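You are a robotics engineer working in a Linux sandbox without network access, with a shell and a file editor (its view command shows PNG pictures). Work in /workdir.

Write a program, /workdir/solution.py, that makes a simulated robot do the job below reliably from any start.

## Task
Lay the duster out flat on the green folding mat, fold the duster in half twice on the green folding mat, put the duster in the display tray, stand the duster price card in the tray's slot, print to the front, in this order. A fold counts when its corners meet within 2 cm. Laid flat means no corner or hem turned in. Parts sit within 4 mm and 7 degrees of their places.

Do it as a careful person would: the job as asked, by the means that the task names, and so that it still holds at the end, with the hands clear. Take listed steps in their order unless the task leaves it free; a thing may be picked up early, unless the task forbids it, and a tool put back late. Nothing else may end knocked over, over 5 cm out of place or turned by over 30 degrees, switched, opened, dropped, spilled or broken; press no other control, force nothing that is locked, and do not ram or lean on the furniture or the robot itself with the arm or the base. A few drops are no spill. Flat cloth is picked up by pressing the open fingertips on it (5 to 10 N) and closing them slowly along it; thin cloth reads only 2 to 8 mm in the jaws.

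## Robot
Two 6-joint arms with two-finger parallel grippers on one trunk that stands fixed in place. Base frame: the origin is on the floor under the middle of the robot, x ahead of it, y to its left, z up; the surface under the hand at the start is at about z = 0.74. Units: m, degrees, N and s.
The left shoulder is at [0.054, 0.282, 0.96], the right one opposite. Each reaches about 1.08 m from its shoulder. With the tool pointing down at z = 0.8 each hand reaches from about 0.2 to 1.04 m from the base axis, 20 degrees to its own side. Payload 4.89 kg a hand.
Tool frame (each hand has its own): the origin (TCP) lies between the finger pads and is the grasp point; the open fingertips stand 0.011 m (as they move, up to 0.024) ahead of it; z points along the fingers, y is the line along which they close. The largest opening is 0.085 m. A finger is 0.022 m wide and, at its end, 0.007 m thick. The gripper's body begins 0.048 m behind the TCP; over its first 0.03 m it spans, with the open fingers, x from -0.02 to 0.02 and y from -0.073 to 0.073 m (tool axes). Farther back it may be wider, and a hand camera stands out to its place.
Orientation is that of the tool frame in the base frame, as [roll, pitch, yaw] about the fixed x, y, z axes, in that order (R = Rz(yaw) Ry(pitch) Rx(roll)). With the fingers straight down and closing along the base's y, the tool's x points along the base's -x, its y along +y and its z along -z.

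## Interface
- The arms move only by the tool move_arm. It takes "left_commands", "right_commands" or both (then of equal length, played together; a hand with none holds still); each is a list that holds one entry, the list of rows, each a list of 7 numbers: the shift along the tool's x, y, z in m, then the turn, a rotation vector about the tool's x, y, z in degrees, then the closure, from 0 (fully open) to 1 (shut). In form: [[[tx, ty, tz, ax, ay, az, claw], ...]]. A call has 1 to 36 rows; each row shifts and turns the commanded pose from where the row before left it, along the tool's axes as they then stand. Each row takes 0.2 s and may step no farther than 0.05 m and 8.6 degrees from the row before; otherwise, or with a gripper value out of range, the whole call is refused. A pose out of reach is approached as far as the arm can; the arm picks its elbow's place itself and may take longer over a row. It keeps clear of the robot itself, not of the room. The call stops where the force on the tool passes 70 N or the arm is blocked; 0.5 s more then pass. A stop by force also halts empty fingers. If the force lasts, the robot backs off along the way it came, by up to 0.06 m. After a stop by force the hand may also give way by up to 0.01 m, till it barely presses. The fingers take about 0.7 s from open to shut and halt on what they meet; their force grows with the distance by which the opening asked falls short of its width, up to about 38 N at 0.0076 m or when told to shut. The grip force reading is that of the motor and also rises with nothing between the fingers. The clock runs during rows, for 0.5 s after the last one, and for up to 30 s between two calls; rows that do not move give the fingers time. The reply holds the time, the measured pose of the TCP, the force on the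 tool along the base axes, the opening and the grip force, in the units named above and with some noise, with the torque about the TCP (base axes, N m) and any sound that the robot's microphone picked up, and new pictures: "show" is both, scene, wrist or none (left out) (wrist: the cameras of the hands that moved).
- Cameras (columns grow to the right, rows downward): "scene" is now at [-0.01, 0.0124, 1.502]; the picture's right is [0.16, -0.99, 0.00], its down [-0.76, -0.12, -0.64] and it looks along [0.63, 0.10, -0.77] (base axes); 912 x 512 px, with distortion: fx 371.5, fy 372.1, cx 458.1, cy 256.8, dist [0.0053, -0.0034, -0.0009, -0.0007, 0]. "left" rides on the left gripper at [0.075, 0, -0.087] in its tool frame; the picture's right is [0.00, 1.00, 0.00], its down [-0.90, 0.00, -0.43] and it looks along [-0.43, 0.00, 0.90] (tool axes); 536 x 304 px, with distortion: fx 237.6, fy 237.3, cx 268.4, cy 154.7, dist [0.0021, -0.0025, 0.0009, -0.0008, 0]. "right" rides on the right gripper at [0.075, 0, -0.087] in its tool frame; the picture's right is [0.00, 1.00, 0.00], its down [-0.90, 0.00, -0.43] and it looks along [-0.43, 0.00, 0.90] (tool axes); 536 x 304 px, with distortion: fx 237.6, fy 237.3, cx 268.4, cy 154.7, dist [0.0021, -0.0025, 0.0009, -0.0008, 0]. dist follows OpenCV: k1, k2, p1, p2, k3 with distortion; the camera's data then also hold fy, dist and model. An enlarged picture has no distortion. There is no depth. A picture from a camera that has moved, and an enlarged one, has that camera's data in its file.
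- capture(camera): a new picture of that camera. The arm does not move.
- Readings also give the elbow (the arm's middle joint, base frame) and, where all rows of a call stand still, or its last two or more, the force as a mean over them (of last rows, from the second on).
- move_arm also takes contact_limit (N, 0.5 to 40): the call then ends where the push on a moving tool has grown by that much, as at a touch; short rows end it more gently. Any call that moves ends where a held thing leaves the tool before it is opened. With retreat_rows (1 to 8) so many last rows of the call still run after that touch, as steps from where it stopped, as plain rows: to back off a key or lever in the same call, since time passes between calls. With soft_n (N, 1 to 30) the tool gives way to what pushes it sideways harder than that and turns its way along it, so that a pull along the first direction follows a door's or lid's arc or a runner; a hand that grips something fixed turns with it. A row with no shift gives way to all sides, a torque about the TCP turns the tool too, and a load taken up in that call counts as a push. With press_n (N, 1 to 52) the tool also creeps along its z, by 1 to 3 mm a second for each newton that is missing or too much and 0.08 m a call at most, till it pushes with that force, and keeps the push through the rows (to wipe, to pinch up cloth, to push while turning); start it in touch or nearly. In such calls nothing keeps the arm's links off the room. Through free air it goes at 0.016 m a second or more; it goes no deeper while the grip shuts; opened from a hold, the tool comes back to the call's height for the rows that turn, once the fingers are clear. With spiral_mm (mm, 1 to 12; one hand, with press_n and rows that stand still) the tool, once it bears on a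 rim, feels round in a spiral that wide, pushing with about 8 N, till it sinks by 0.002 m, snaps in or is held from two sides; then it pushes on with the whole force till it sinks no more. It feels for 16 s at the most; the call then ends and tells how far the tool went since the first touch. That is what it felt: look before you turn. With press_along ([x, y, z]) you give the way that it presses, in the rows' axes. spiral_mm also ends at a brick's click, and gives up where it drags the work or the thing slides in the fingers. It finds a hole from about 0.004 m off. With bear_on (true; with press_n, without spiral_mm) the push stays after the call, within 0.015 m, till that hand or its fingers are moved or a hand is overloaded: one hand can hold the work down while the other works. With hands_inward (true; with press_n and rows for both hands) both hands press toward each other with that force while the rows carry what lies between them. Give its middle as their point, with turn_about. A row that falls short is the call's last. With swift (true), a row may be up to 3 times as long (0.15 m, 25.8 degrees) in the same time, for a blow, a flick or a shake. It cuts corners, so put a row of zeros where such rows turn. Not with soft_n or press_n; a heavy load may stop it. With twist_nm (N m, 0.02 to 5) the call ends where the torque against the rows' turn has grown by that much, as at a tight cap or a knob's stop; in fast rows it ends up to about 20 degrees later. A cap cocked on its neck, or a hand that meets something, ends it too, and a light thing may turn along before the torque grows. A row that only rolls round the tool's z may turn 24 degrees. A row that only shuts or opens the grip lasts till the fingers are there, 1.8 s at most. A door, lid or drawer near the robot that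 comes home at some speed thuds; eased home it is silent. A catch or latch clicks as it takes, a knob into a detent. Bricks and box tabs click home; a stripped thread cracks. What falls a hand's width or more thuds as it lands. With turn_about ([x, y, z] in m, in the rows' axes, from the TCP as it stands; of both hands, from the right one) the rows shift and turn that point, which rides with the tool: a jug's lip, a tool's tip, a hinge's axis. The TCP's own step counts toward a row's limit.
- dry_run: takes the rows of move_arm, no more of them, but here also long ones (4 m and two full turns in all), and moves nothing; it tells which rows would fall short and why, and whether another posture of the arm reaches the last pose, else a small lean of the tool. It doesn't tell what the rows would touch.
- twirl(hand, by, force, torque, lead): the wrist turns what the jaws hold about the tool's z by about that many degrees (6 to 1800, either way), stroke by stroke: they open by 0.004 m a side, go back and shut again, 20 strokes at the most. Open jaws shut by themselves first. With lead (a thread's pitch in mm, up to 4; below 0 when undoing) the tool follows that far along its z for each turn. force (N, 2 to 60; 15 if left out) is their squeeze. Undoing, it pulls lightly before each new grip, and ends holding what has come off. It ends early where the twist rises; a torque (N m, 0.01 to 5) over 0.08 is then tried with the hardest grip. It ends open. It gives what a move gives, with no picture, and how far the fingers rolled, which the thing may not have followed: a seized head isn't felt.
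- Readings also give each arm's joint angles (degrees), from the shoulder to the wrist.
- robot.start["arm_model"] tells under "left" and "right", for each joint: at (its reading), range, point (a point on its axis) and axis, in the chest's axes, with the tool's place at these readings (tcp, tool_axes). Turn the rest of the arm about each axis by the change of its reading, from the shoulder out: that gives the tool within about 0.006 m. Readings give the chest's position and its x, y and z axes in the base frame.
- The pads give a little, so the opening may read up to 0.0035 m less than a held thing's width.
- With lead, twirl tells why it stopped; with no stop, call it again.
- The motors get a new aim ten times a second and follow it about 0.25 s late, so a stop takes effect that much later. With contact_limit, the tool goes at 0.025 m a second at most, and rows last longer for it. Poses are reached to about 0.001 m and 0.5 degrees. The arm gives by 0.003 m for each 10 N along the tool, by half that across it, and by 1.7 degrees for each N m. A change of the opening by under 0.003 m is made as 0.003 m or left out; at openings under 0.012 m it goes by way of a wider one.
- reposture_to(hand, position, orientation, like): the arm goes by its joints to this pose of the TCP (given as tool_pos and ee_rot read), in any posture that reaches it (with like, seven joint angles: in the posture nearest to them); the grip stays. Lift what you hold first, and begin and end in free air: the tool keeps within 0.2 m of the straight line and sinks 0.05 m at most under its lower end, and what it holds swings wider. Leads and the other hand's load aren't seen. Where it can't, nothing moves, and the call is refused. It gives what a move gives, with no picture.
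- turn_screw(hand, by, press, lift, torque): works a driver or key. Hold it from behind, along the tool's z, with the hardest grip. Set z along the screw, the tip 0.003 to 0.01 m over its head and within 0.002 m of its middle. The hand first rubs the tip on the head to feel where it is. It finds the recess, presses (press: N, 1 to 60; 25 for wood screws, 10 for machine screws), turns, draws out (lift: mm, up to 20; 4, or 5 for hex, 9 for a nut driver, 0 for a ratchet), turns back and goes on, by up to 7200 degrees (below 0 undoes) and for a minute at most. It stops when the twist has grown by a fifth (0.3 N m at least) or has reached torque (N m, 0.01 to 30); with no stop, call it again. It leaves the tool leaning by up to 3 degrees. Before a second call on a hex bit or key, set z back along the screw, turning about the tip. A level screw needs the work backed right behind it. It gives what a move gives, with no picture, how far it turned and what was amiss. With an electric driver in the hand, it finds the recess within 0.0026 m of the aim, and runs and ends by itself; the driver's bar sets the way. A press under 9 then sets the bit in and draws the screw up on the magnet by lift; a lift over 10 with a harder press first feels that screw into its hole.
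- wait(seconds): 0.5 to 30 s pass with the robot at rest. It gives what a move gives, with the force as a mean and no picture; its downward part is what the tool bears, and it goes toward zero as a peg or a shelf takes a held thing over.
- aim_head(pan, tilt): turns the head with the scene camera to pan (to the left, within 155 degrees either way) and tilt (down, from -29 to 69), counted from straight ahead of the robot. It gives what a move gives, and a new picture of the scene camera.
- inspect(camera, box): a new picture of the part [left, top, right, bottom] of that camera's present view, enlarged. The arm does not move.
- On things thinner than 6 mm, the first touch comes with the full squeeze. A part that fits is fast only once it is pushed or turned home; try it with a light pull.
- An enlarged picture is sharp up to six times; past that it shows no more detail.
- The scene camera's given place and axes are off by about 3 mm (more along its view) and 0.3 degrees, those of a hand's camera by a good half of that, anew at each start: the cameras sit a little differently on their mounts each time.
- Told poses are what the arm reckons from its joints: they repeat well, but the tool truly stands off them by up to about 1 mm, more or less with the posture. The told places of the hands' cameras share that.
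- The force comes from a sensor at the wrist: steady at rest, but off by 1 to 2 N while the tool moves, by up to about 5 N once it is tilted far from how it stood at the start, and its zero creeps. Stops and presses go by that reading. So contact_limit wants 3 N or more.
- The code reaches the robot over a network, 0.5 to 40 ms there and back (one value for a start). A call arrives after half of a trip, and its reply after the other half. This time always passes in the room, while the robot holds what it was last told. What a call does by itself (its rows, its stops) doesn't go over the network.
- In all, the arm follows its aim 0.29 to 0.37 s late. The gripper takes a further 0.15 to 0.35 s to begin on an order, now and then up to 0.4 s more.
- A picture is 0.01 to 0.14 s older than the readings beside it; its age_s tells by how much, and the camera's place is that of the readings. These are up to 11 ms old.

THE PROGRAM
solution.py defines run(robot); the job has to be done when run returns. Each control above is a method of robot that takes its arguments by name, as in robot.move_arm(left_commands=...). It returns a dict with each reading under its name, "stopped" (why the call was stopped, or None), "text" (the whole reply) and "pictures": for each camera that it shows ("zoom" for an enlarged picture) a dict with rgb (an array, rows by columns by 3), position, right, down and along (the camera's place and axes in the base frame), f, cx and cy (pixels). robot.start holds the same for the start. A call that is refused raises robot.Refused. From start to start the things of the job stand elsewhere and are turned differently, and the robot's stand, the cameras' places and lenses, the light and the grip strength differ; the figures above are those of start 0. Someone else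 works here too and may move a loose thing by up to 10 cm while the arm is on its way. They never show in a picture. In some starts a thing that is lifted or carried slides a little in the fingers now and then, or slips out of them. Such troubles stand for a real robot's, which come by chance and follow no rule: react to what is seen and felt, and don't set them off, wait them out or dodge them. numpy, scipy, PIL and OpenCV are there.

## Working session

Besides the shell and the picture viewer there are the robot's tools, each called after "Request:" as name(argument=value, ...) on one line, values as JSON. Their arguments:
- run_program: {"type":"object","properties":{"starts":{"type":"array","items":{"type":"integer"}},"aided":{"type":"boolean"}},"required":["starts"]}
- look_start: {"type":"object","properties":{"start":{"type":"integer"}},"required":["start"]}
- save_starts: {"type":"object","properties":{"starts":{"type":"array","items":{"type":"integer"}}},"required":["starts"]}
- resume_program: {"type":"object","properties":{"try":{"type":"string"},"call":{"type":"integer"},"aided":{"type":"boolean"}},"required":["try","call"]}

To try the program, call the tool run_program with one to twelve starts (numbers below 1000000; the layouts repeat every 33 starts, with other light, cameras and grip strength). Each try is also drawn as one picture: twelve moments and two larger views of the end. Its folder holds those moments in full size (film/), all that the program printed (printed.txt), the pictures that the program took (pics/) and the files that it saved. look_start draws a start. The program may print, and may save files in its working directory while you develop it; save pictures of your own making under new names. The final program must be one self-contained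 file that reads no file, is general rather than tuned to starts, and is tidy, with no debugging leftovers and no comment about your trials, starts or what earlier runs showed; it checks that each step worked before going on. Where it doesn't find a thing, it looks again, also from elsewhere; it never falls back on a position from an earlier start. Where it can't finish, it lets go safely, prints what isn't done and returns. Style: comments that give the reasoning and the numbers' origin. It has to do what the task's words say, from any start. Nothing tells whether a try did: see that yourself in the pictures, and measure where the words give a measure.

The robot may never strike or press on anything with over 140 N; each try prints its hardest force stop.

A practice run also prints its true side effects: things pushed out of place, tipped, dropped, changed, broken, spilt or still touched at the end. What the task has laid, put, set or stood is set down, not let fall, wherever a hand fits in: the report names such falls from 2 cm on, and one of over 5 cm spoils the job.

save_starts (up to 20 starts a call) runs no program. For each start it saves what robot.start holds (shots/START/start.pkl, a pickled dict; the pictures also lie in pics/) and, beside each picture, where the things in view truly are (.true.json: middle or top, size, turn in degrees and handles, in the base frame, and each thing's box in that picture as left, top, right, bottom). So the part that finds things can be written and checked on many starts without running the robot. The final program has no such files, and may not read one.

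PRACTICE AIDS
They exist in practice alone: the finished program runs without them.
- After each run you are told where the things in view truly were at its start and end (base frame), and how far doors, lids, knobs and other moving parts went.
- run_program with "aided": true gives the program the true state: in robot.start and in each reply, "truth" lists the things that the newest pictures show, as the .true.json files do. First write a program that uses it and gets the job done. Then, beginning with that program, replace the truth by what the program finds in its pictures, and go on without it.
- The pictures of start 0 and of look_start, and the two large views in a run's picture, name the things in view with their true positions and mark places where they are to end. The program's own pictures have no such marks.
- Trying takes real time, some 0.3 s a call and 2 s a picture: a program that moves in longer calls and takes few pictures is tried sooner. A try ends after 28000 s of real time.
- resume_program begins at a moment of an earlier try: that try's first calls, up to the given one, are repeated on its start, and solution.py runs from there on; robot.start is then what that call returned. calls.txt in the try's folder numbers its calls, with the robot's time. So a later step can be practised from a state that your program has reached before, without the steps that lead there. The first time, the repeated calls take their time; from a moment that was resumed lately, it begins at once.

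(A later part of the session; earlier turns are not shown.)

Request:
run_program(starts=[509,510,511,512,513,514,515,516,517,518,519,520])

```text
start 509: the program ran to its end; ended at 557 s after 365 calls; force stops 0; side effects: none; picture: runs/074_start509/film.png
truly, at the start (base frame, m): duster middle [0.83, 0.109, 0.758], its own corners [[0.806, 0.205, 0.743], [0.742, 0.121, 0.753], [0.815, -0.063, 0.741], [0.942, 0.173, 0.747]], 41% lying open; green folding mat top [0.741, 0.171, 0.742], turned -135.0 degrees; tray top [0.462, -0.03, 0.744], turned -135.0 degrees; duster price card middle [0.636, -0.192, 0.782], turned -113.0 degrees; card stand middle [0.637, -0.192, 0.752], turned -113.0 degrees; travel bottle middle [0.858, 0.457, 0.793], turned -163.0 degrees; price ticket middle [0.946, 0.412, 0.808], turned -135.0 degrees; display tray middle [0.466, -0.035, 0.765], turned -135.0 degrees; travel bottle middle [0.9, 0.521, 0.793], turned -150.0 degrees; price ticket middle [1.007, 0.473, 0.808], turned -135.0 degrees
truly, at the end (base frame, m): duster middle [0.454, -0.018, 0.749], its own corners [[0.553, -0.014, 0.745], [0.558, -0.019, 0.747], [0.565, -0.018, 0.751], [0.556, -0.025, 0.751]], 28% lying open; green folding mat top [0.741, 0.171, 0.742], turned -135.0 degrees; tray top [0.462, -0.03, 0.744], turned -135.0 degrees; duster price card middle [0.544, -0.112, 0.808], turned -135.0 degrees; display tray middle [0.466, -0.035, 0.765], turned -135.0 degrees
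The duster lies folded in the tray, and its price card stands in the slot.

start 510: the program ran to its end; ended at 1094 s after 650 calls; force stops 0; side effects: none; picture: runs/074_start510/film.png
truly, at the start (base frame, m): duster middle [0.707, -0.527, 0.758], its own corners [[0.768, -0.453, 0.743], [0.647, -0.464, 0.743], [0.569, -0.583, 0.743], [0.837, -0.609, 0.742]], 43% lying open; green folding mat top [0.745, -0.403, 0.742], turned -180.0 degrees; tray top [0.405, -0.348, 0.744], turned -180.0 degrees; duster price card middle [0.435, -0.538, 0.782], turned 157.0 degrees; card stand middle [0.434, -0.539, 0.752], turned 157.0 degrees; display tray middle [0.405, -0.354, 0.765], turned -180.0 degrees
truly, at the end (base frame, m): duster middle [0.407, -0.334, 0.75], its own corners [[0.349, -0.411, 0.755], [0.348, -0.409, 0.745], [0.327, -0.406, 0.745], [0.332, -0.413, 0.745]], 26% lying open; green folding mat top [0.745, -0.403, 0.742], turned -180.0 degrees; tray top [0.407, -0.347, 0.744], turned -180.0 degrees; duster price card middle [0.408, -0.463, 0.808], turned -180.0 degrees; display tray middle [0.407, -0.353, 0.765], turned -180.0 degrees
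Setback: the upper layer would not slide back
Setback: the upper layer would not slide back
The duster lies folded in the tray, and its price card stands in the slot.

start 511: the program ran to its end; ended at 431 s after 277 calls; force stops 0; side effects: none; picture: runs/074_start511/film.png
truly, at the start (base frame, m): duster middle [0.847, 0.173, 0.76], its own corners [[0.857, 0.248, 0.746], [0.759, 0.187, 0.743], [0.755, 0.061, 0.743], [0.996, 0.182, 0.741]], 37% lying open; green folding mat top [0.741, 0.242, 0.742], turned -135.0 degrees; tray top [0.462, 0.04, 0.744], turned -135.0 degrees; duster price card middle [0.583, -0.11, 0.782], turned -131.0 degrees; card stand middle [0.584, -0.111, 0.752], turned -131.0 degrees; display tray middle [0.466, 0.036, 0.765], turned -135.0 degrees
truly, at the end (base frame, m): duster middle [0.46, 0.051, 0.748], its own corners [[0.555, 0.052, 0.745], [0.567, 0.043, 0.745], [0.571, 0.044, 0.746], [0.566, 0.042, 0.748]], 26% lying open; green folding mat top [0.741, 0.242, 0.742], turned -135.0 degrees; tray top [0.462, 0.04, 0.744], turned -135.0 degrees; duster price card middle [0.543, -0.041, 0.808], turned -135.0 degrees; display tray middle [0.466, 0.036, 0.765], turned -135.0 degrees; card stand middle [0.588, -0.114, 0.752], turned -130.0 degrees
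Setback: the card is not in the fingers
The duster lies folded in the tray, and its price card stands in the slot.

start 512: the program ran to its end; ended at 329 s after 219 calls; force stops 0; side effects: none; picture: runs/074_start512/film.png
truly, at the start (base frame, m): duster middle [0.803, 0.225, 0.759], its own corners [[0.787, 0.333, 0.743], [0.704, 0.221, 0.754], [0.734, 0.103, 0.743], [0.91, 0.236, 0.743]], 40% lying open; green folding mat top [0.741, 0.242, 0.742], turned -135.0 degrees; tray top [0.462, 0.04, 0.744], turned -135.0 degrees; duster price card middle [0.702, -0.145, 0.782], turned -170.0 degrees; card stand middle [0.702, -0.146, 0.752], turned -170.0 degrees; display tray middle [0.466, 0.036, 0.765], turned -135.0 degrees; travel bottle middle [0.858, 0.528, 0.793], turned -163.0 degrees
truly, at the end (base frame, m): duster middle [0.454, 0.051, 0.748], its own corners [[0.56, 0.049, 0.747], [0.561, 0.046, 0.75], [0.561, 0.048, 0.753], [0.55, 0.052, 0.745]], 27% lying open; green folding mat top [0.741, 0.242, 0.742], turned -135.0 degrees; tray top [0.462, 0.04, 0.744], turned -135.0 degrees; duster price card middle [0.544, -0.043, 0.808], turned -135.0 degrees; display tray middle [0.466, 0.036, 0.765], turned -135.0 degrees
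The duster lies folded in the tray, and its price card stands in the slot.

start 513: the program ran to its end; ended at 465 s after 271 calls; force stops 2, the hardest at 70 N; side effects: none; picture: runs/074_start513/film.png
truly, at the start (base frame, m): duster middle [0.793, 0.138, 0.762], its own corners [[0.798, 0.248, 0.743], [0.699, 0.128, 0.743], [0.721, 0.041, 0.743], [0.916, 0.153, 0.743]], 37% lying open; green folding mat top [0.741, 0.171, 0.742], turned -135.0 degrees; tray top [0.462, -0.03, 0.744], turned -135.0 degrees; duster price card middle [0.564, -0.181, 0.782], turned -137.0 degrees; card stand middle [0.564, -0.182, 0.752], turned -137.0 degrees; display tray middle [0.466, -0.035, 0.765], turned -135.0 degrees; travel bottle middle [0.858, 0.457, 0.793], turned -163.0 degrees; price ticket middle [0.946, 0.412, 0.808], turned -135.0 degrees
truly, at the end (base frame, m): duster middle [0.741, 0.285, 0.772], its own corners [[0.71, 0.315, 0.74], [0.693, 0.223, 0.743], [0.699, 0.281, 0.768], [0.854, 0.292, 0.743]], 25% lying open; green folding mat top [0.741, 0.171, 0.742], turned -135.0 degrees; tray top [0.462, -0.03, 0.744], turned -135.0 degrees; duster price card middle [0.564, -0.181, 0.782], turned -137.0 degrees
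Setback: the duster slipped from the fingers
Setback: the duster slipped from the fingers
Setback: the duster could not be pinched up
Setback: the duster slipped from the fingers
Setback: the duster slipped from the fingers
Setback: the duster slipped from the fingers
Setback: the duster slipped from the fingers
Setback: the duster slipped from the fingers
Setback: the duster slipped from the fingers
Not done: the duster is not folded in the tray, and the card is not in the slot

start 514: the program ran to its end; ended at 375 s after 251 calls; force stops 0; side effects: none; picture: runs/074_start514/film.png
truly, at the start (base frame, m): duster middle [0.761, 0.173, 0.76], its own corners [[0.756, 0.26, 0.743], [0.675, 0.177, 0.743], [0.677, 0.071, 0.743], [0.907, 0.177, 0.743]], 36% lying open; green folding mat top [0.741, 0.171, 0.742], turned -135.0 degrees; tray top [0.462, -0.03, 0.744], turned -135.0 degrees; duster price card middle [0.684, -0.215, 0.782], turned -142.0 degrees; card stand middle [0.685, -0.216, 0.752], turned -142.0 degrees; display tray middle [0.466, -0.035, 0.765], turned -135.0 degrees
truly, at the end (base frame, m): duster middle [0.455, -0.02, 0.748], its own corners [[0.554, -0.018, 0.745], [0.559, -0.019, 0.747], [0.565, -0.018, 0.748], [0.56, -0.018, 0.751]], 27% lying open; green folding mat top [0.741, 0.171, 0.742], turned -135.0 degrees; tray top [0.462, -0.03, 0.744], turned -135.0 degrees; duster price card middle [0.545, -0.112, 0.808], turned -135.0 degrees; display tray middle [0.466, -0.035, 0.765], turned -135.0 degrees
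The duster lies folded in the tray, and its price card stands in the slot.

start 515: the program ran to its end; ended at 342 s after 230 calls; force stops 0; side effects: none; picture: runs/074_start515/film.png
truly, at the start (base frame, m): duster middle [0.766, 0.211, 0.763], its own corners [[0.771, 0.313, 0.743], [0.674, 0.217, 0.769], [0.694, 0.132, 0.743], [0.915, 0.207, 0.743]], 33% lying open; green folding mat top [0.741, 0.242, 0.742], turned -135.0 degrees; tray top [0.462, 0.04, 0.744], turned -135.0 degrees; duster price card middle [0.749, -0.095, 0.782], turned -136.0 degrees; card stand middle [0.749, -0.096, 0.752], turned -136.0 degrees; display tray middle [0.466, 0.036, 0.765], turned -135.0 degrees
truly, at the end (base frame, m): duster middle [0.459, 0.05, 0.748], its own corners [[0.564, 0.053, 0.746], [0.568, 0.05, 0.748], [0.565, 0.048, 0.75], [0.56, 0.05, 0.745]], 29% lying open; green folding mat top [0.741, 0.242, 0.742], turned -135.0 degrees; tray top [0.462, 0.04, 0.744], turned -135.0 degrees; duster price card middle [0.544, -0.042, 0.808], turned -135.0 degrees; display tray middle [0.466, 0.036, 0.765], turned -135.0 degrees
Setback: the card is not in the fingers
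The duster lies folded in the tray, and its price card stands in the slot.

start 516: the program ran to its end; ended at 400 s after 253 calls; force stops 0; side effects: none; picture: runs/074_start516/film.png
truly, at the start (base frame, m): duster middle [0.776, 0.111, 0.758], its own corners [[0.771, 0.201, 0.743], [0.69, 0.124, 0.743], [0.672, -0.011, 0.741], [0.883, 0.097, 0.767]], 34% lying open; green folding mat top [0.776, 0.206, 0.742], turned -135.0 degrees; tray top [0.497, 0.005, 0.744], turned -135.0 degrees; duster price card middle [0.808, -0.112, 0.782], turned -166.0 degrees; travel bottle middle [0.893, 0.493, 0.793], turned -163.0 degrees; display tray middle [0.502, 0.001, 0.765], turned -135.0 degrees; price ticket middle [0.981, 0.447, 0.808], turned -135.0 degrees; travel bottle middle [0.936, 0.556, 0.793], turned -150.0 degrees; card stand middle [0.808, -0.113, 0.752], turned -166.0 degrees; price ticket middle [1.042, 0.508, 0.808], turned -135.0 degrees; travel bottle middle [0.999, 0.599, 0.793], turned -95.0 degrees
truly, at the end (base frame, m): duster middle [0.481, 0.015, 0.751], its own corners [[0.546, -0.005, 0.745], [0.545, -0.008, 0.745], [0.602, 0.013, 0.745], [0.571, 0.017, 0.748]], 28% lying open; green folding mat top [0.776, 0.206, 0.742], turned -135.0 degrees; tray top [0.497, 0.005, 0.744], turned -135.0 degrees; duster price card middle [0.579, -0.077, 0.808], turned -135.0 degrees; display tray middle [0.501, 0.001, 0.765], turned -135.0 degrees
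The duster lies folded in the tray, and its price card stands in the slot.

start 517: the program ran to its end; ended at 1660 s after 930 calls; force stops 0; side effects: none; picture: runs/074_start517/film.png
truly, at the start (base frame, m): duster middle [0.774, 0.198, 0.76], its own corners [[0.764, 0.285, 0.743], [0.678, 0.181, 0.755], [0.702, 0.074, 0.743], [0.891, 0.237, 0.743]], 38% lying open; green folding mat top [0.741, 0.242, 0.742], turned -135.0 degrees; tray top [0.462, 0.04, 0.744], turned -135.0 degrees; duster price card middle [0.571, -0.114, 0.782], turned -114.0 degrees; card stand middle [0.572, -0.114, 0.752], turned -114.0 degrees; display tray middle [0.466, 0.036, 0.765], turned -135.0 degrees
truly, at the end (base frame, m): duster middle [0.739, 0.246, 0.743], its own corners [[0.741, 0.021, 0.745], [0.962, 0.243, 0.745], [0.744, 0.47, 0.747], [0.519, 0.249, 0.743]], 100% lying open; green folding mat top [0.741, 0.242, 0.742], turned -135.0 degrees; tray top [0.462, 0.04, 0.744], turned -135.0 degrees; duster price card middle [0.571, -0.114, 0.782], turned -114.0 degrees; price ticket middle [0.946, 0.483, 0.808], turned -135.0 degrees; card stand middle [0.572, -0.114, 0.752], turned -114.0 degrees; display tray middle [0.466, 0.036, 0.765], turned -135.0 degrees; travel bottle middle [0.858, 0.528, 0.793], turned -163.0 degrees; travel bottle middle [0.9, 0.592, 0.793], turned -150.0 degrees; price ticket middle [1.067, 0.604, 0.809], turned -135.0 degrees; travel bottle middle [0.964, 0.634, 0.793], turned -95.0 degrees; counter rack middle [1.137, 0.595, 0.79], turned -135.0 degrees; counter rack leaflet middle [1.352, 0.381, 0.873], turned -135.0 degrees
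Setback: the duster no longer lies where it was seen
Setback: the duster slipped from the fingers
Setback: the hand did not get both layers
Not done: the duster is not folded in the tray, and the card is not in the slot

start 518: the program ran to its end; ended at 435 s after 278 calls; force stops 0; side effects: none; picture: runs/074_start518/film.png
truly, at the start (base frame, m): duster middle [0.77, 0.163, 0.761], its own corners [[0.779, 0.255, 0.743], [0.683, 0.187, 0.743], [0.677, 0.07, 0.743], [0.829, 0.189, 0.778]], 35% lying open; green folding mat top [0.741, 0.171, 0.742], turned -135.0 degrees; tray top [0.462, -0.03, 0.744], turned -135.0 degrees; duster price card middle [0.567, -0.178, 0.782], turned -133.0 degrees; card stand middle [0.568, -0.179, 0.752], turned -133.0 degrees; display tray middle [0.466, -0.035, 0.765], turned -135.0 degrees; travel bottle middle [0.858, 0.457, 0.793], turned -163.0 degrees; price ticket middle [0.946, 0.412, 0.808], turned -135.0 degrees; travel bottle middle [0.9, 0.521, 0.793], turned -150.0 degrees; price ticket middle [1.007, 0.473, 0.808], turned -135.0 degrees; travel bottle middle [0.964, 0.564, 0.793], turned -95.0 degrees
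truly, at the end (base frame, m): duster middle [0.454, -0.021, 0.748], its own corners [[0.553, -0.017, 0.745], [0.56, -0.025, 0.746], [0.564, -0.024, 0.747], [0.557, -0.027, 0.751]], 27% lying open; green folding mat top [0.741, 0.171, 0.742], turned -135.0 degrees; tray top [0.461, -0.031, 0.744], turned -136.0 degrees; duster price card middle [0.54, -0.115, 0.808], turned -136.0 degrees; display tray middle [0.465, -0.036, 0.765], turned -136.0 degrees; card stand middle [0.568, -0.179, 0.752], turned -132.0 degrees
The duster lies folded in the tray, and its price card stands in the slot.

start 519: the program ran to its end; ended at 328 s after 219 calls; force stops 0; side effects: none; picture: runs/074_start519/film.png
truly, at the start (base frame, m): duster middle [0.816, 0.239, 0.76], its own corners [[0.807, 0.324, 0.743], [0.731, 0.218, 0.767], [0.722, 0.14, 0.743], [0.934, 0.246, 0.743]], 37% lying open; green folding mat top [0.741, 0.242, 0.742], turned -135.0 degrees; tray top [0.462, 0.04, 0.744], turned -135.0 degrees; duster price card middle [0.706, -0.113, 0.782], turned -113.0 degrees; display tray middle [0.466, 0.036, 0.765], turned -135.0 degrees; card stand middle [0.707, -0.114, 0.752], turned -113.0 degrees; travel bottle middle [0.858, 0.528, 0.793], turned -163.0 degrees; price ticket middle [0.946, 0.483, 0.808], turned -135.0 degrees; travel bottle middle [0.9, 0.592, 0.793], turned -150.0 degrees; price ticket middle [1.007, 0.543, 0.808], turned -135.0 degrees
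truly, at the end (base frame, m): duster middle [0.455, 0.054, 0.749], its own corners [[0.561, 0.055, 0.747], [0.561, 0.055, 0.749], [0.564, 0.053, 0.751], [0.545, 0.053, 0.745]], 27% lying open; green folding mat top [0.741, 0.242, 0.742], turned -135.0 degrees; tray top [0.462, 0.04, 0.744], turned -135.0 degrees; duster price card middle [0.544, -0.041, 0.808], turned -135.0 degrees; display tray middle [0.466, 0.036, 0.765], turned -135.0 degrees
The duster lies folded in the tray, and its price card stands in the slot.

start 520: the program ran to its end; ended at 335 s after 214 calls; force stops 0; side effects: none; picture: runs/074_start520/film.png
truly, at the start (base frame, m): duster middle [0.813, 0.167, 0.759], its own corners [[0.812, 0.264, 0.743], [0.716, 0.144, 0.743], [0.749, 0.057, 0.743], [0.936, 0.177, 0.743]], 38% lying open; green folding mat top [0.741, 0.171, 0.742], turned -135.0 degrees; tray top [0.462, -0.03, 0.744], turned -135.0 degrees; duster price card middle [0.614, -0.143, 0.782], turned -125.0 degrees; card stand middle [0.615, -0.144, 0.752], turned -125.0 degrees; travel bottle middle [0.858, 0.457, 0.793], turned -163.0 degrees; price ticket middle [0.946, 0.412, 0.808], turned -135.0 degrees; travel bottle middle [0.9, 0.521, 0.793], turned -150.0 degrees; display tray middle [0.466, -0.035, 0.765], turned -135.0 degrees
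truly, at the end (base frame, m): duster middle [0.456, -0.018, 0.749], its own corners [[0.562, -0.016, 0.746], [0.565, -0.021, 0.747], [0.561, -0.015, 0.751], [0.551, -0.021, 0.745]], 27% lying open; green folding mat top [0.741, 0.171, 0.742], turned -135.0 degrees; tray top [0.462, -0.03, 0.744], turned -135.0 degrees; duster price card middle [0.543, -0.113, 0.808], turned -135.0 degrees; display tray middle [0.466, -0.035, 0.765], turned -135.0 degrees
The duster lies folded in the tray, and its price card stands in the slot.
```

```bash
cd /workdir; for d in runs/074_*; do echo "$d: $(cat $d/printed.txt | tr '\n' '|' | cut -c1-500)"; done
```

```text
runs/074_start509: The duster lies folded in the tray, and its price card stands in the slot.|
runs/074_start510: Setback: the upper layer would not slide back|Setback: the upper layer would not slide back|The duster lies folded in the tray, and its price card stands in the slot.|
runs/074_start511: Setback: the card is not in the fingers|The duster lies folded in the tray, and its price card stands in the slot.|
runs/074_start512: The duster lies folded in the tray, and its price card stands in the slot.|
runs/074_start513: Setback: the duster slipped from the fingers|Setback: the duster slipped from the fingers|Setback: the duster could not be pinched up|Setback: the duster slipped from the fingers|Setback: the duster slipped from the fingers|Setback: the duster slipped from the fingers|Setback: the duster slipped from the fingers|Setback: the duster slipped from the fingers|Setback: the duster slipped from the fingers|Not done: the duster is not folded in the tray, and the card is not in the slot|
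runs/074_start514: The duster lies folded in the tray, and its price card stands in the slot.|
runs/074_start515: Setback: the card is not in the fingers|The duster lies folded in the tray, and its price card stands in the slot.|
runs/074_start516: The duster lies folded in the tray, and its price card stands in the slot.|
runs/074_start517: Setback: the duster no longer lies where it was seen|Setback: the duster slipped from the fingers|Setback: the hand did not get both layers|Not done: the duster is not folded in the tray, and the card is not in the slot|
runs/074_start518: The duster lies folded in the tray, and its price card stands in the slot.|
runs/074_start519: The duster lies folded in the tray, and its price card stands in the slot.|
runs/074_start520: The duster lies folded in the tray, and its price card stands in the slot.|
```

```bash
cd /workdir; cmp solution.py final_v1.py && echo same; ls; ls -d tries/* 2>/dev/null | tail -20; grep -n "MOVES" solution.py
```

```text
same
__pycache__
build.sh
dev
final.sh
final_v1.py
lg.sh
pics
runs
shots
solution.py
src
src_old
src_old2
start0
view
1434:MOVES = 40           # the duster takes about 12 moves, and as many again each time that it is opened out anew
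1443:        for _ in range(MOVES):
```

```bash
cd /workdir; ls runs | tail -20; ls runs/$(ls runs | tail -1); cat lg.sh; sed -n 1380,1515p solution.py
```

```text
072_start345
072_start371
072_start378
072_start46
072_start49
072_start55
072_start59
073_start59
074_start509
074_start510
074_start511
074_start512
074_start513
074_start514
074_start515
074_start516
074_start517
074_start518
074_start519
074_start520
calls.txt
film
film.png
pics
printed.txt
solution.py
for d in $(ls -d /workdir/runs/$1_start* | sort -t t -k3 -V); do s=${d##*start}; if [ -z "$3" ] || echo " $3 " | grep -q " $s "; then echo "== $s"; grep -E "${2:-.}" $d/log.txt | cut -c1-${W:-230}; fi; done
        self.keep_card()
        view = self.zoom('right', slot + box((-0.065, 0.065), (-0.03, 0.04), (0,)) @ np.array([along, back, UP]))
        ends = find_slot(view, self.tray)
        top = Patch([view], point(*self.at('right')[:2], SLOT_TOP + 0.005), (0.065, 0.007), 0.0003, along, back)
        yellow = (np.minimum(top.r, top.g) - top.b).clip(0) * (top.hue() > 0.85)
        edge = top.places[(yellow > 0.5 * yellow.max()) & ((top.places - slot) @ along > 0.025)]
        if ends is None or len(edge) < 50:
            raise Setback('card and slot are not both in view')
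        way = unit(ends[1] - ends[0])
        heading = bearing(-way)
        # The card's middle, from its near end and the hand's heading.
        middle = edge.mean(0) + toward(self.pose('right').heading) * ((edge.mean(0) - slot) @ along)
        behind = (middle - ends[0]) @ across(way)
        now = self.at('right')
        return Pose(pose.at + across(way) * ((now - pose.at) @ across(way) - behind), heading, pose.lean)

    def slot_card(self):
        """Lowers the card into the slot, feeling for it if it lands on the rim, and lets go once it is seated."""
        over = placed(point(0, SLOT_BACK + 0.012, 0.13), self.tray)
        self.move({'right': [self.reach('right', over, self.tray.turn + 180)]}, step=0.03)
        self.keep_card()
        for _ in range(3):
            pose = self.aim_card()
            self.settle(shifted(pose, 0.005 * UP))
            home = shifted(pose, -(SLOT_DEPTH + 0.006) * UP)
            self.move({'right': [home]}, step=0.003, contact_limit=4)
            if pose.at[2] - self.at('right')[2] < 0.01 and self.holds('right'):
                self.send({'right': [[0, 0, 0, 0, 0, 0, 1]] * 3}, press_n=4, spiral_mm=2.5)
            self.keep_card()
            if pose.at[2] - self.at('right')[2] > 0.01:
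                self.grip(['right'], [0.02] * 3)
                self.rise(['right'], 0.08)
                return
            self.rise(['right'], 0.03)
        raise Setback('the card would not go into the slot')

    def card_stands(self):
        """Whether the card is seen in the slot: upright, sunk to the slot's floor, and with its print to the front."""
        slot, along = placed(point(0, SLOT_BACK, SLOT_TOP), self.tray), toward(self.tray.turn)
        self.move({'left': [self.watch(slot + 0.022 * UP, self.tray.turn)]}, rest=1)
        view = self.zoom('left', placed(box((-0.085, 0.085), (-0.02, 0.03), (-0.01, 0.11)), Thing(slot, self.tray.turn)))
        face = Patch([view], slot + 0.04 * UP, (0.08, 0.045), 0.0005, along, UP)
        mask = card_mask(face)
        if mask is None:
            return False
        (x, z, _), sides, tilt = bounding_box((face.outline(mask) - slot) @ np.array([along, UP, across(along)]).T)
        shown = CARD_HEIGHT - SLOT_DEPTH
        return (max(abs(x), abs(z - shown / 2)) < 0.008 and abs(sides - (CARD_LENGTH, shown)).max() < 0.008
                and abs(tilt) < 4 and printed(face, mask))


# ---------------------------------------------------------------- the job

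GAP = 0.014          # of the 0.02 m that the corners may be apart, the layers' heights take the rest
MOVES = 40           # the duster takes about 12 moves, and as many again each time that it is opened out anew


class Job(Clerk):
    def duster_steps(self):
        """Looks before every move and takes the next step from what it sees, so a step that failed is done over."""
        earned = 0      # how many folds there may be: one more than were last seen in order on the mat; 3 is the tray
        setbacks = 0    # in a row
        step, self.plan = None, self.rounds()
        for _ in range(MOVES):
            plan, before = list(self.plan), step
            try:
                duster = self.survey()
                duster.orient(*((-X, Y) if self.flank and earned == 3 else self.folding))
                folds = duster.folds(slack=0.003 * self.flank)      # towed by one hand, the hems bow a little
                gap = duster.gap() if folds == 2 else 0
                placed_well = self.in_tray(duster) if earned == 3 else np.abs(duster.ends[:, :2]).max() < MAT.max() / 2 + 0.01
                if folds is None or folds > earned or not placed_well or setbacks > 2:
                    step = self.open_out
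                elif gap >= GAP:
                    step = self.open_out if before == self.lay_again or earned == 3 else self.lay_again
                elif earned == 3 and folds == 2:
                    return
                elif folds != 1 and before != self.pat:
                    step = self.pat
                else:
                    step = (self.fold_once, self.fold_again, self.carry_to_tray)[folds]
                if step == self.open_out:
                    earned = 0
                elif step != self.pat:
                    earned, self.plan = min(folds + 1, 2) + (step == self.carry_to_tray), ['peel'] + self.rounds()[1:]
                step(duster)
                setbacks = 0
            except Changed as change:
                print('Setback:', change)
                self.plan, step = plan, before
                earned = min(earned, 2)
            except Setback as setback:
                print('Setback:', setback)
                setbacks += 1
                if isinstance(setback, Spoilt):
                    earned = 0
                elif step == self.carry_to_tray:
                    earned = min(earned, 2)
                if setbacks > 2:
                    self.plan = []
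                self.put_back()
            # Only a cloth that is caught on something pulls hard enough to stop the arm, and it must not be torn free.
            if self.jolts > 1 or setbacks > 8:
                break
        raise Setback('the duster is not folded in the tray, and the card is not in the slot')

    def card_steps(self):
        """Moves the card from its stand to the slot, till it is seen standing there."""
        for _ in range(6):
            try:
                if self.holds('right'):      # it waits over the stand while the left hand looks for the tray anew
                    way = [self.aside('right', 0.03 * UP), self.reach('right', self.stand.at + 0.13 * UP, 180)]
                    self.move({'right': way}, step=0.03)
                    self.move({'left': [self.gaze('left', self.tray.at, 0.5, 90)]}, rest=1)
                    self.look_beside('left')
                else:
                    self.seek()
                    self.take_card()
                self.slot_card()
            except Setback as setback:
                print('Setback:', setback)
                if not self.holds('right'):
                    self.let_go(['right'], 0.03)
            if not self.holds('right') and self.card_stands():
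                return
        raise Setback('the card does not stand in the slot')

    def give_up(self):
        """Whatever is held is lowered till it touches, and let go there."""
        for h in HANDS:
            if self.holds(h):
                self.move({h: [self.aside(h, -self.tips(h)[2] * UP)]}, step=0.01, contact_limit=3)
        self.let_go(HANDS, 0.04)


def run(robot):
```

```bash
cd /workdir/runs; for d in 074_*; do echo "== $d calls $(wc -l < $d/calls.txt) pics $(ls $d/pics/*.png | wc -l) $(stat -c %y $d/printed.txt | cut -c12-19) $(tail -1 $d/calls.txt | cut -c1-60)"; cat $d/printed.txt | cut -c1-150 | head -12; done; ls 074_start516/pics | grep png | tr '\n' ' '
```

```text
== 074_start509 calls 365 pics 85 10:13:12 365 556.8 s move_arm
The duster lies folded in the tray, and its price card stands in the slot.
== 074_start510 calls 650 pics 165 10:40:45 650 1094.1 s move_arm
Setback: the upper layer would not slide back
Setback: the upper layer would not slide back
The duster lies folded in the tray, and its price card stands in the slot.
== 074_start511 calls 277 pics 71 10:04:35 277 430.6 s move_arm
Setback: the card is not in the fingers
The duster lies folded in the tray, and its price card stands in the slot.
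== 074_start512 calls 219 pics 56 09:58:48 219 328.8 s move_arm
The duster lies folded in the tray, and its price card stands in the slot.
== 074_start513 calls 271 pics 68 10:08:20 271 465.4 s move_arm
Setback: the duster slipped from the fingers
Setback: the duster slipped from the fingers
Setback: the duster could not be pinched up
Setback: the duster slipped from the fingers
Setback: the duster slipped from the fingers
Setback: the duster slipped from the fingers
Setback: the duster slipped from the fingers
Setback: the duster slipped from the fingers
Setback: the duster slipped from the fingers
Not done: the duster is not folded in the tray, and the card is not in the slot
== 074_start514 calls 251 pics 64 10:02:54 251 375.0 s move_arm
The duster lies folded in the tray, and its price card stands in the slot.
== 074_start515 calls 230 pics 59 09:58:54 230 342.2 s move_arm
Setback: the card is not in the fingers
The duster lies folded in the tray, and its price card stands in the slot.
== 074_start516 calls 253 pics 65 10:02:39 253 400.1 s move_arm
The duster lies folded in the tray, and its price card stands in the slot.
== 074_start517 calls 930 pics 201 11:22:43 930 1660.4 s move_arm
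Setback: the duster no longer lies where it was seen
Setback: the duster slipped from the fingers
Setback: the hand did not get both layers
Not done: the duster is not folded in the tray, and the card is not in the slot
== 074_start518 calls 278 pics 69 10:05:00 278 434.9 s move_arm
The duster lies folded in the tray, and its price card stands in the slot.
== 074_start519 calls 219 pics 56 09:57:53 219 328.1 s move_arm
The duster lies folded in the tray, and its price card stands in the slot.
== 074_start520 calls 214 pics 56 09:58:47 214 335.3 s move_arm
The duster lies folded in the tray, and its price card stands in the slot.
000_left.png 000_right.png 000_scene.png 002_left.png 002_right.png 005_zoom.png 009_zoom.png 010_zoom.png 011_zoom.png 015_left.png 015_right.png 042_zoom.png 043_zoom.png 044_zoom.png 047_left.png 047_right.png 067_zoom.png 068_zoom.png 069_zoom.png 079_zoom.png 080_zoom.png 081_zoom.png 085_left.png 085_right.png 103_zoom.png 104_zoom.png 105_zoom.png 115_zoom.png 116_zoom.png 117_zoom.png 144_zoom.png 145_zoom.png 146_zoom.png 149_left.png 149_right.png 174_zoom.png 175_zoom.png 176_zoom.png 178_left.png 185_zoom.png 186_zoom.png 187_zoom.png 189_left.png 194_right.png 201_right.png 224_zoom.png 225_zoom.png 226_zoom.png 235_zoom.png 236_zoom.png 237_zoom.png 239_left.png 239_right.png 247_left.png 247_right.png 259_zoom.png 260_zoom.png 261_zoom.png 262_right.png 263_zoom.png 266_zoom.png 270_right.png 276_zoom.png 278_zoom.png 288_zoom.png 
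```

View /workdir/runs/074_start516/film.png

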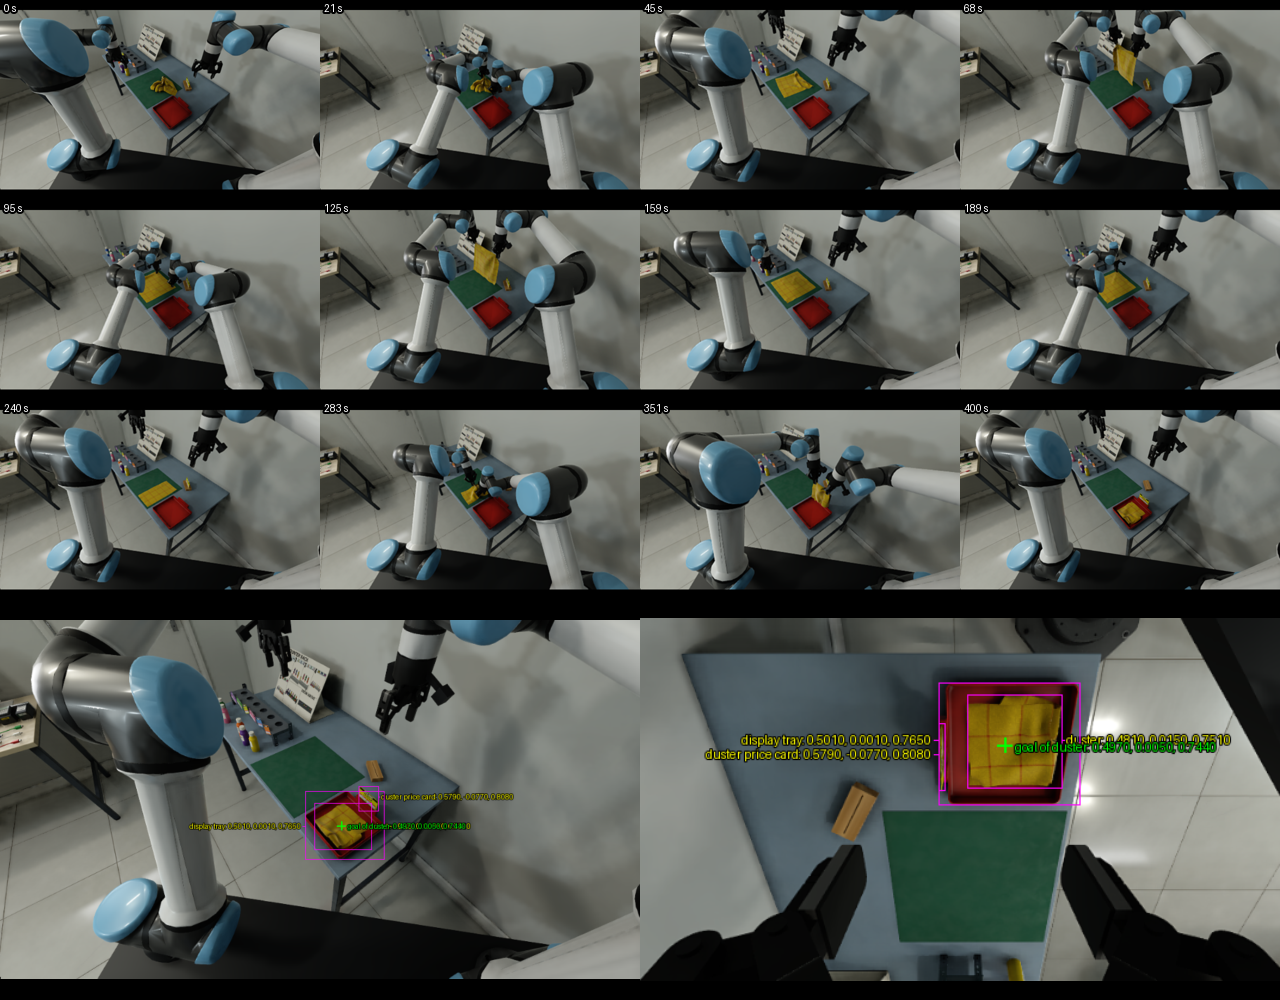

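```bash
cd /workdir; wc -l src/*; grep -n "^class \|^def \|    def " solution.py | sed -n 1,200p | cut -c1-110
```

```text
  271 src/a1.py
  133 src/a2.py
   90 src/a2b.py
  176 src/a3.py
  331 src/a4.py
  162 src/a5.py
  170 src/a6.py
  134 src/a7.py
  101 src/a8.py
 1568 total
28:class Setback(Exception):
32:class Spoilt(Setback):
36:class Changed(Setback):
42:def point(x, y, z=0.):
46:def norm(v):
50:def unit(v):
54:def level(v):
58:def toward(degrees):
62:def across(v):
67:def bearing(v):
71:def wrap(degrees):
81:def axes(pose):
86:def shifted(pose, by):
90:def tip_length(opening):
95:def to_tips(tool, opening):
101:def on_tips(spot, heading, lean=ZERO, opening=0.):
105:def hand_balls(pose, opening):
116:class Arms:
119:    def __init__(self, robot):
126:    def local(self, place):
129:    def base(self, hand):
132:    def at(self, hand):
135:    def tool(self, hand):
138:    def force(self, hand):
141:    def width(self, hand):
144:    def holds(self, hand):
148:    def tips(self, hand):
151:    def pose(self, hand):
159:    def plane(self, hand, pose):
164:    def reaches(self, hand, pose):
171:    def twist(self, hand, pose):
175:    def reach(self, hand, spot, heading, lean=ZERO, opening=0., square=False, most=60):
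190:    def rows(self, ways, step, swing=8):
211:    def send(self, rows, **options):
219:    def meet(self, ways):
225:    def move(self, ways, step=0.045, opening=None, rest=0, **options):
245:    def grip(self, hands, openings, **options):
250:    def aside(self, hand, by):
254:    def rise(self, hands, by, **options):
257:    def gaze(self, hand, target, distance, heading, lean=ZERO):
271:class View:
274:    def __init__(self, picture, arms):
282:    def pixels(self, places):
291:    def colours(self, places):
296:    def moved(self, places, origin, normal):
302:class Patch:
305:    def __init__(self, views, middle, half, pitch=0.001, first=X, second=Y):
315:    def place(self, cells):
318:    def sample(self, image, places):
324:    def green(self):
327:    def red(self):
330:    def yellowish(self):
336:    def hue(self):
340:    def pale(self):
344:    def piece(self, mask, least, colour=None, join=0.):
354:    def stripes(self):
360:    def outline(self, mask):
365:    def fit(self, mask, model, starts):
373:        def miss(values):
380:def bounding_box(places):
387:def find_mat(view, near, half):
409:def box(xs, ys, zs):
413:def placed(shape, thing):
425:def locate(patch, shapes, turns, within):
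433:def find_tray(views, near):
439:def tray_stays(view, tray):
449:def find_stand(views, near):
461:def card_mask(patch):
466:def printed(patch, mask):
472:def find_slot(view, tray):
499:def line_through(places):
506:class Duster:
509:    def __init__(self, patch, mask):
520:    def orient(self, right, back):
525:    def inward(self, place, radius=0.04):
529:    def corner(self, k):
541:    def corners(self):
548:    def handles(self, lane, tried):
554:        def worth(pair):
571:    def check(self):
576:        def wave(turn):
586:    def quadrangle(self):
596:    def folds(self, slack=0.):
612:    def gap(self):
626:    def red_line(self, near, way, offsets):
631:    def crossing(self, side, share=0.5):
638:    def edge(self, near, inward):
645:    def offset(self, view, place):
659:def find_duster(patch):
669:class Hands(Arms):
670:    def __init__(self, robot):
681:    def zoom(self, hand, places):
691:    def shown(self, hand):
694:    def set_frame(self, middle, turn):
698:    def find_work(self):
726:    def facing(self, hand, place):
730:    def look_out(self, **options):
738:    def look_beside(self, hand):
745:    def seek(self):
756:    def survey(self):
777:    def clearance(self, pose, opening):
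794:    def stance(self, hand, grasp, opening, play=0, splay=ZERO):
820:    def park(self, hand):
826:    def approach(self, ways, then=None, **options):
835:    def above(self, hand, spot, pose, opening):
838:    def close_in(self, duster, spots, poses, opening):
849:    def touch_down(self, poses, opening):
854:    def squeeze(self, hands, opening, force):
863:    def stances(self, grasps, opening, play=0):
872:    def can(self, grasps, opening, play=0):
878:    def pinch(self, duster, grasps, opening, force, play=0):
892:    def line(self):
897:    def lift(self, height, span=None, **options):
904:    def holding(self, hand, station, splay, lean, dodge):
913:    def carry(self, stations, splay=0, lean=ZERO, step=0.03, **options):
915:        def poses(station, dodge):
937:    def keep_duster(self):
941:    def tauten(self, tension, most):
945:        def pull(more):
965:    def let_go(self, hands, opening):
969:    def stroke(self, poses, ways, force, opening=0., pace=0.03):
991:class Layer(Hands):
992:    def __init__(self, robot):
996:    def rounds(self):
1000:    def open_out(self, duster):
1021:    def draw_up(self, duster, pairs):
1023:        def grasp(hand, corner):      # just inside the corner, which swings round to point outward and t
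1051:    def fetch(self, duster, grasp):
1060:    def draw_off(self, duster, hem):
1079:    def pull_back(self, duster):
1104:    def shake_out(self, duster):
1118:    def trail(self, hand):
1128:    def put_back(self):
1148:class Folder(Layer):
1149:    def drape(self, start, way, travel, low, opening, splay=0, rolls=(30, 35)):
1163:    def fold_once(self, duster):
1180:    def stagger(self, duster):
1198:    def fold_again(self, duster):
1227:    def lay_square(self):
1235:    def scoop(self, duster):
1271:    def pat(self, duster):
1281:    def lay_again(self, duster):
1286:    def carry_to_tray(self, duster):
1298:    def in_tray(self, duster):
1309:class Clerk(Folder):
1310:    def watch(self, place, turn):
1314:    def hover(self, find, thing, offset):
1325:    def take_card(self):
1339:    def keep_card(self):
1343:    def settle(self, pose):
1351:    def aim_card(self):
1396:    def slot_card(self):
1416:    def card_stands(self):
1437:class Job(Clerk):
1438:    def duster_steps(self):
1486:    def card_steps(self):
1507:    def give_up(self):
1515:def run(robot):
```

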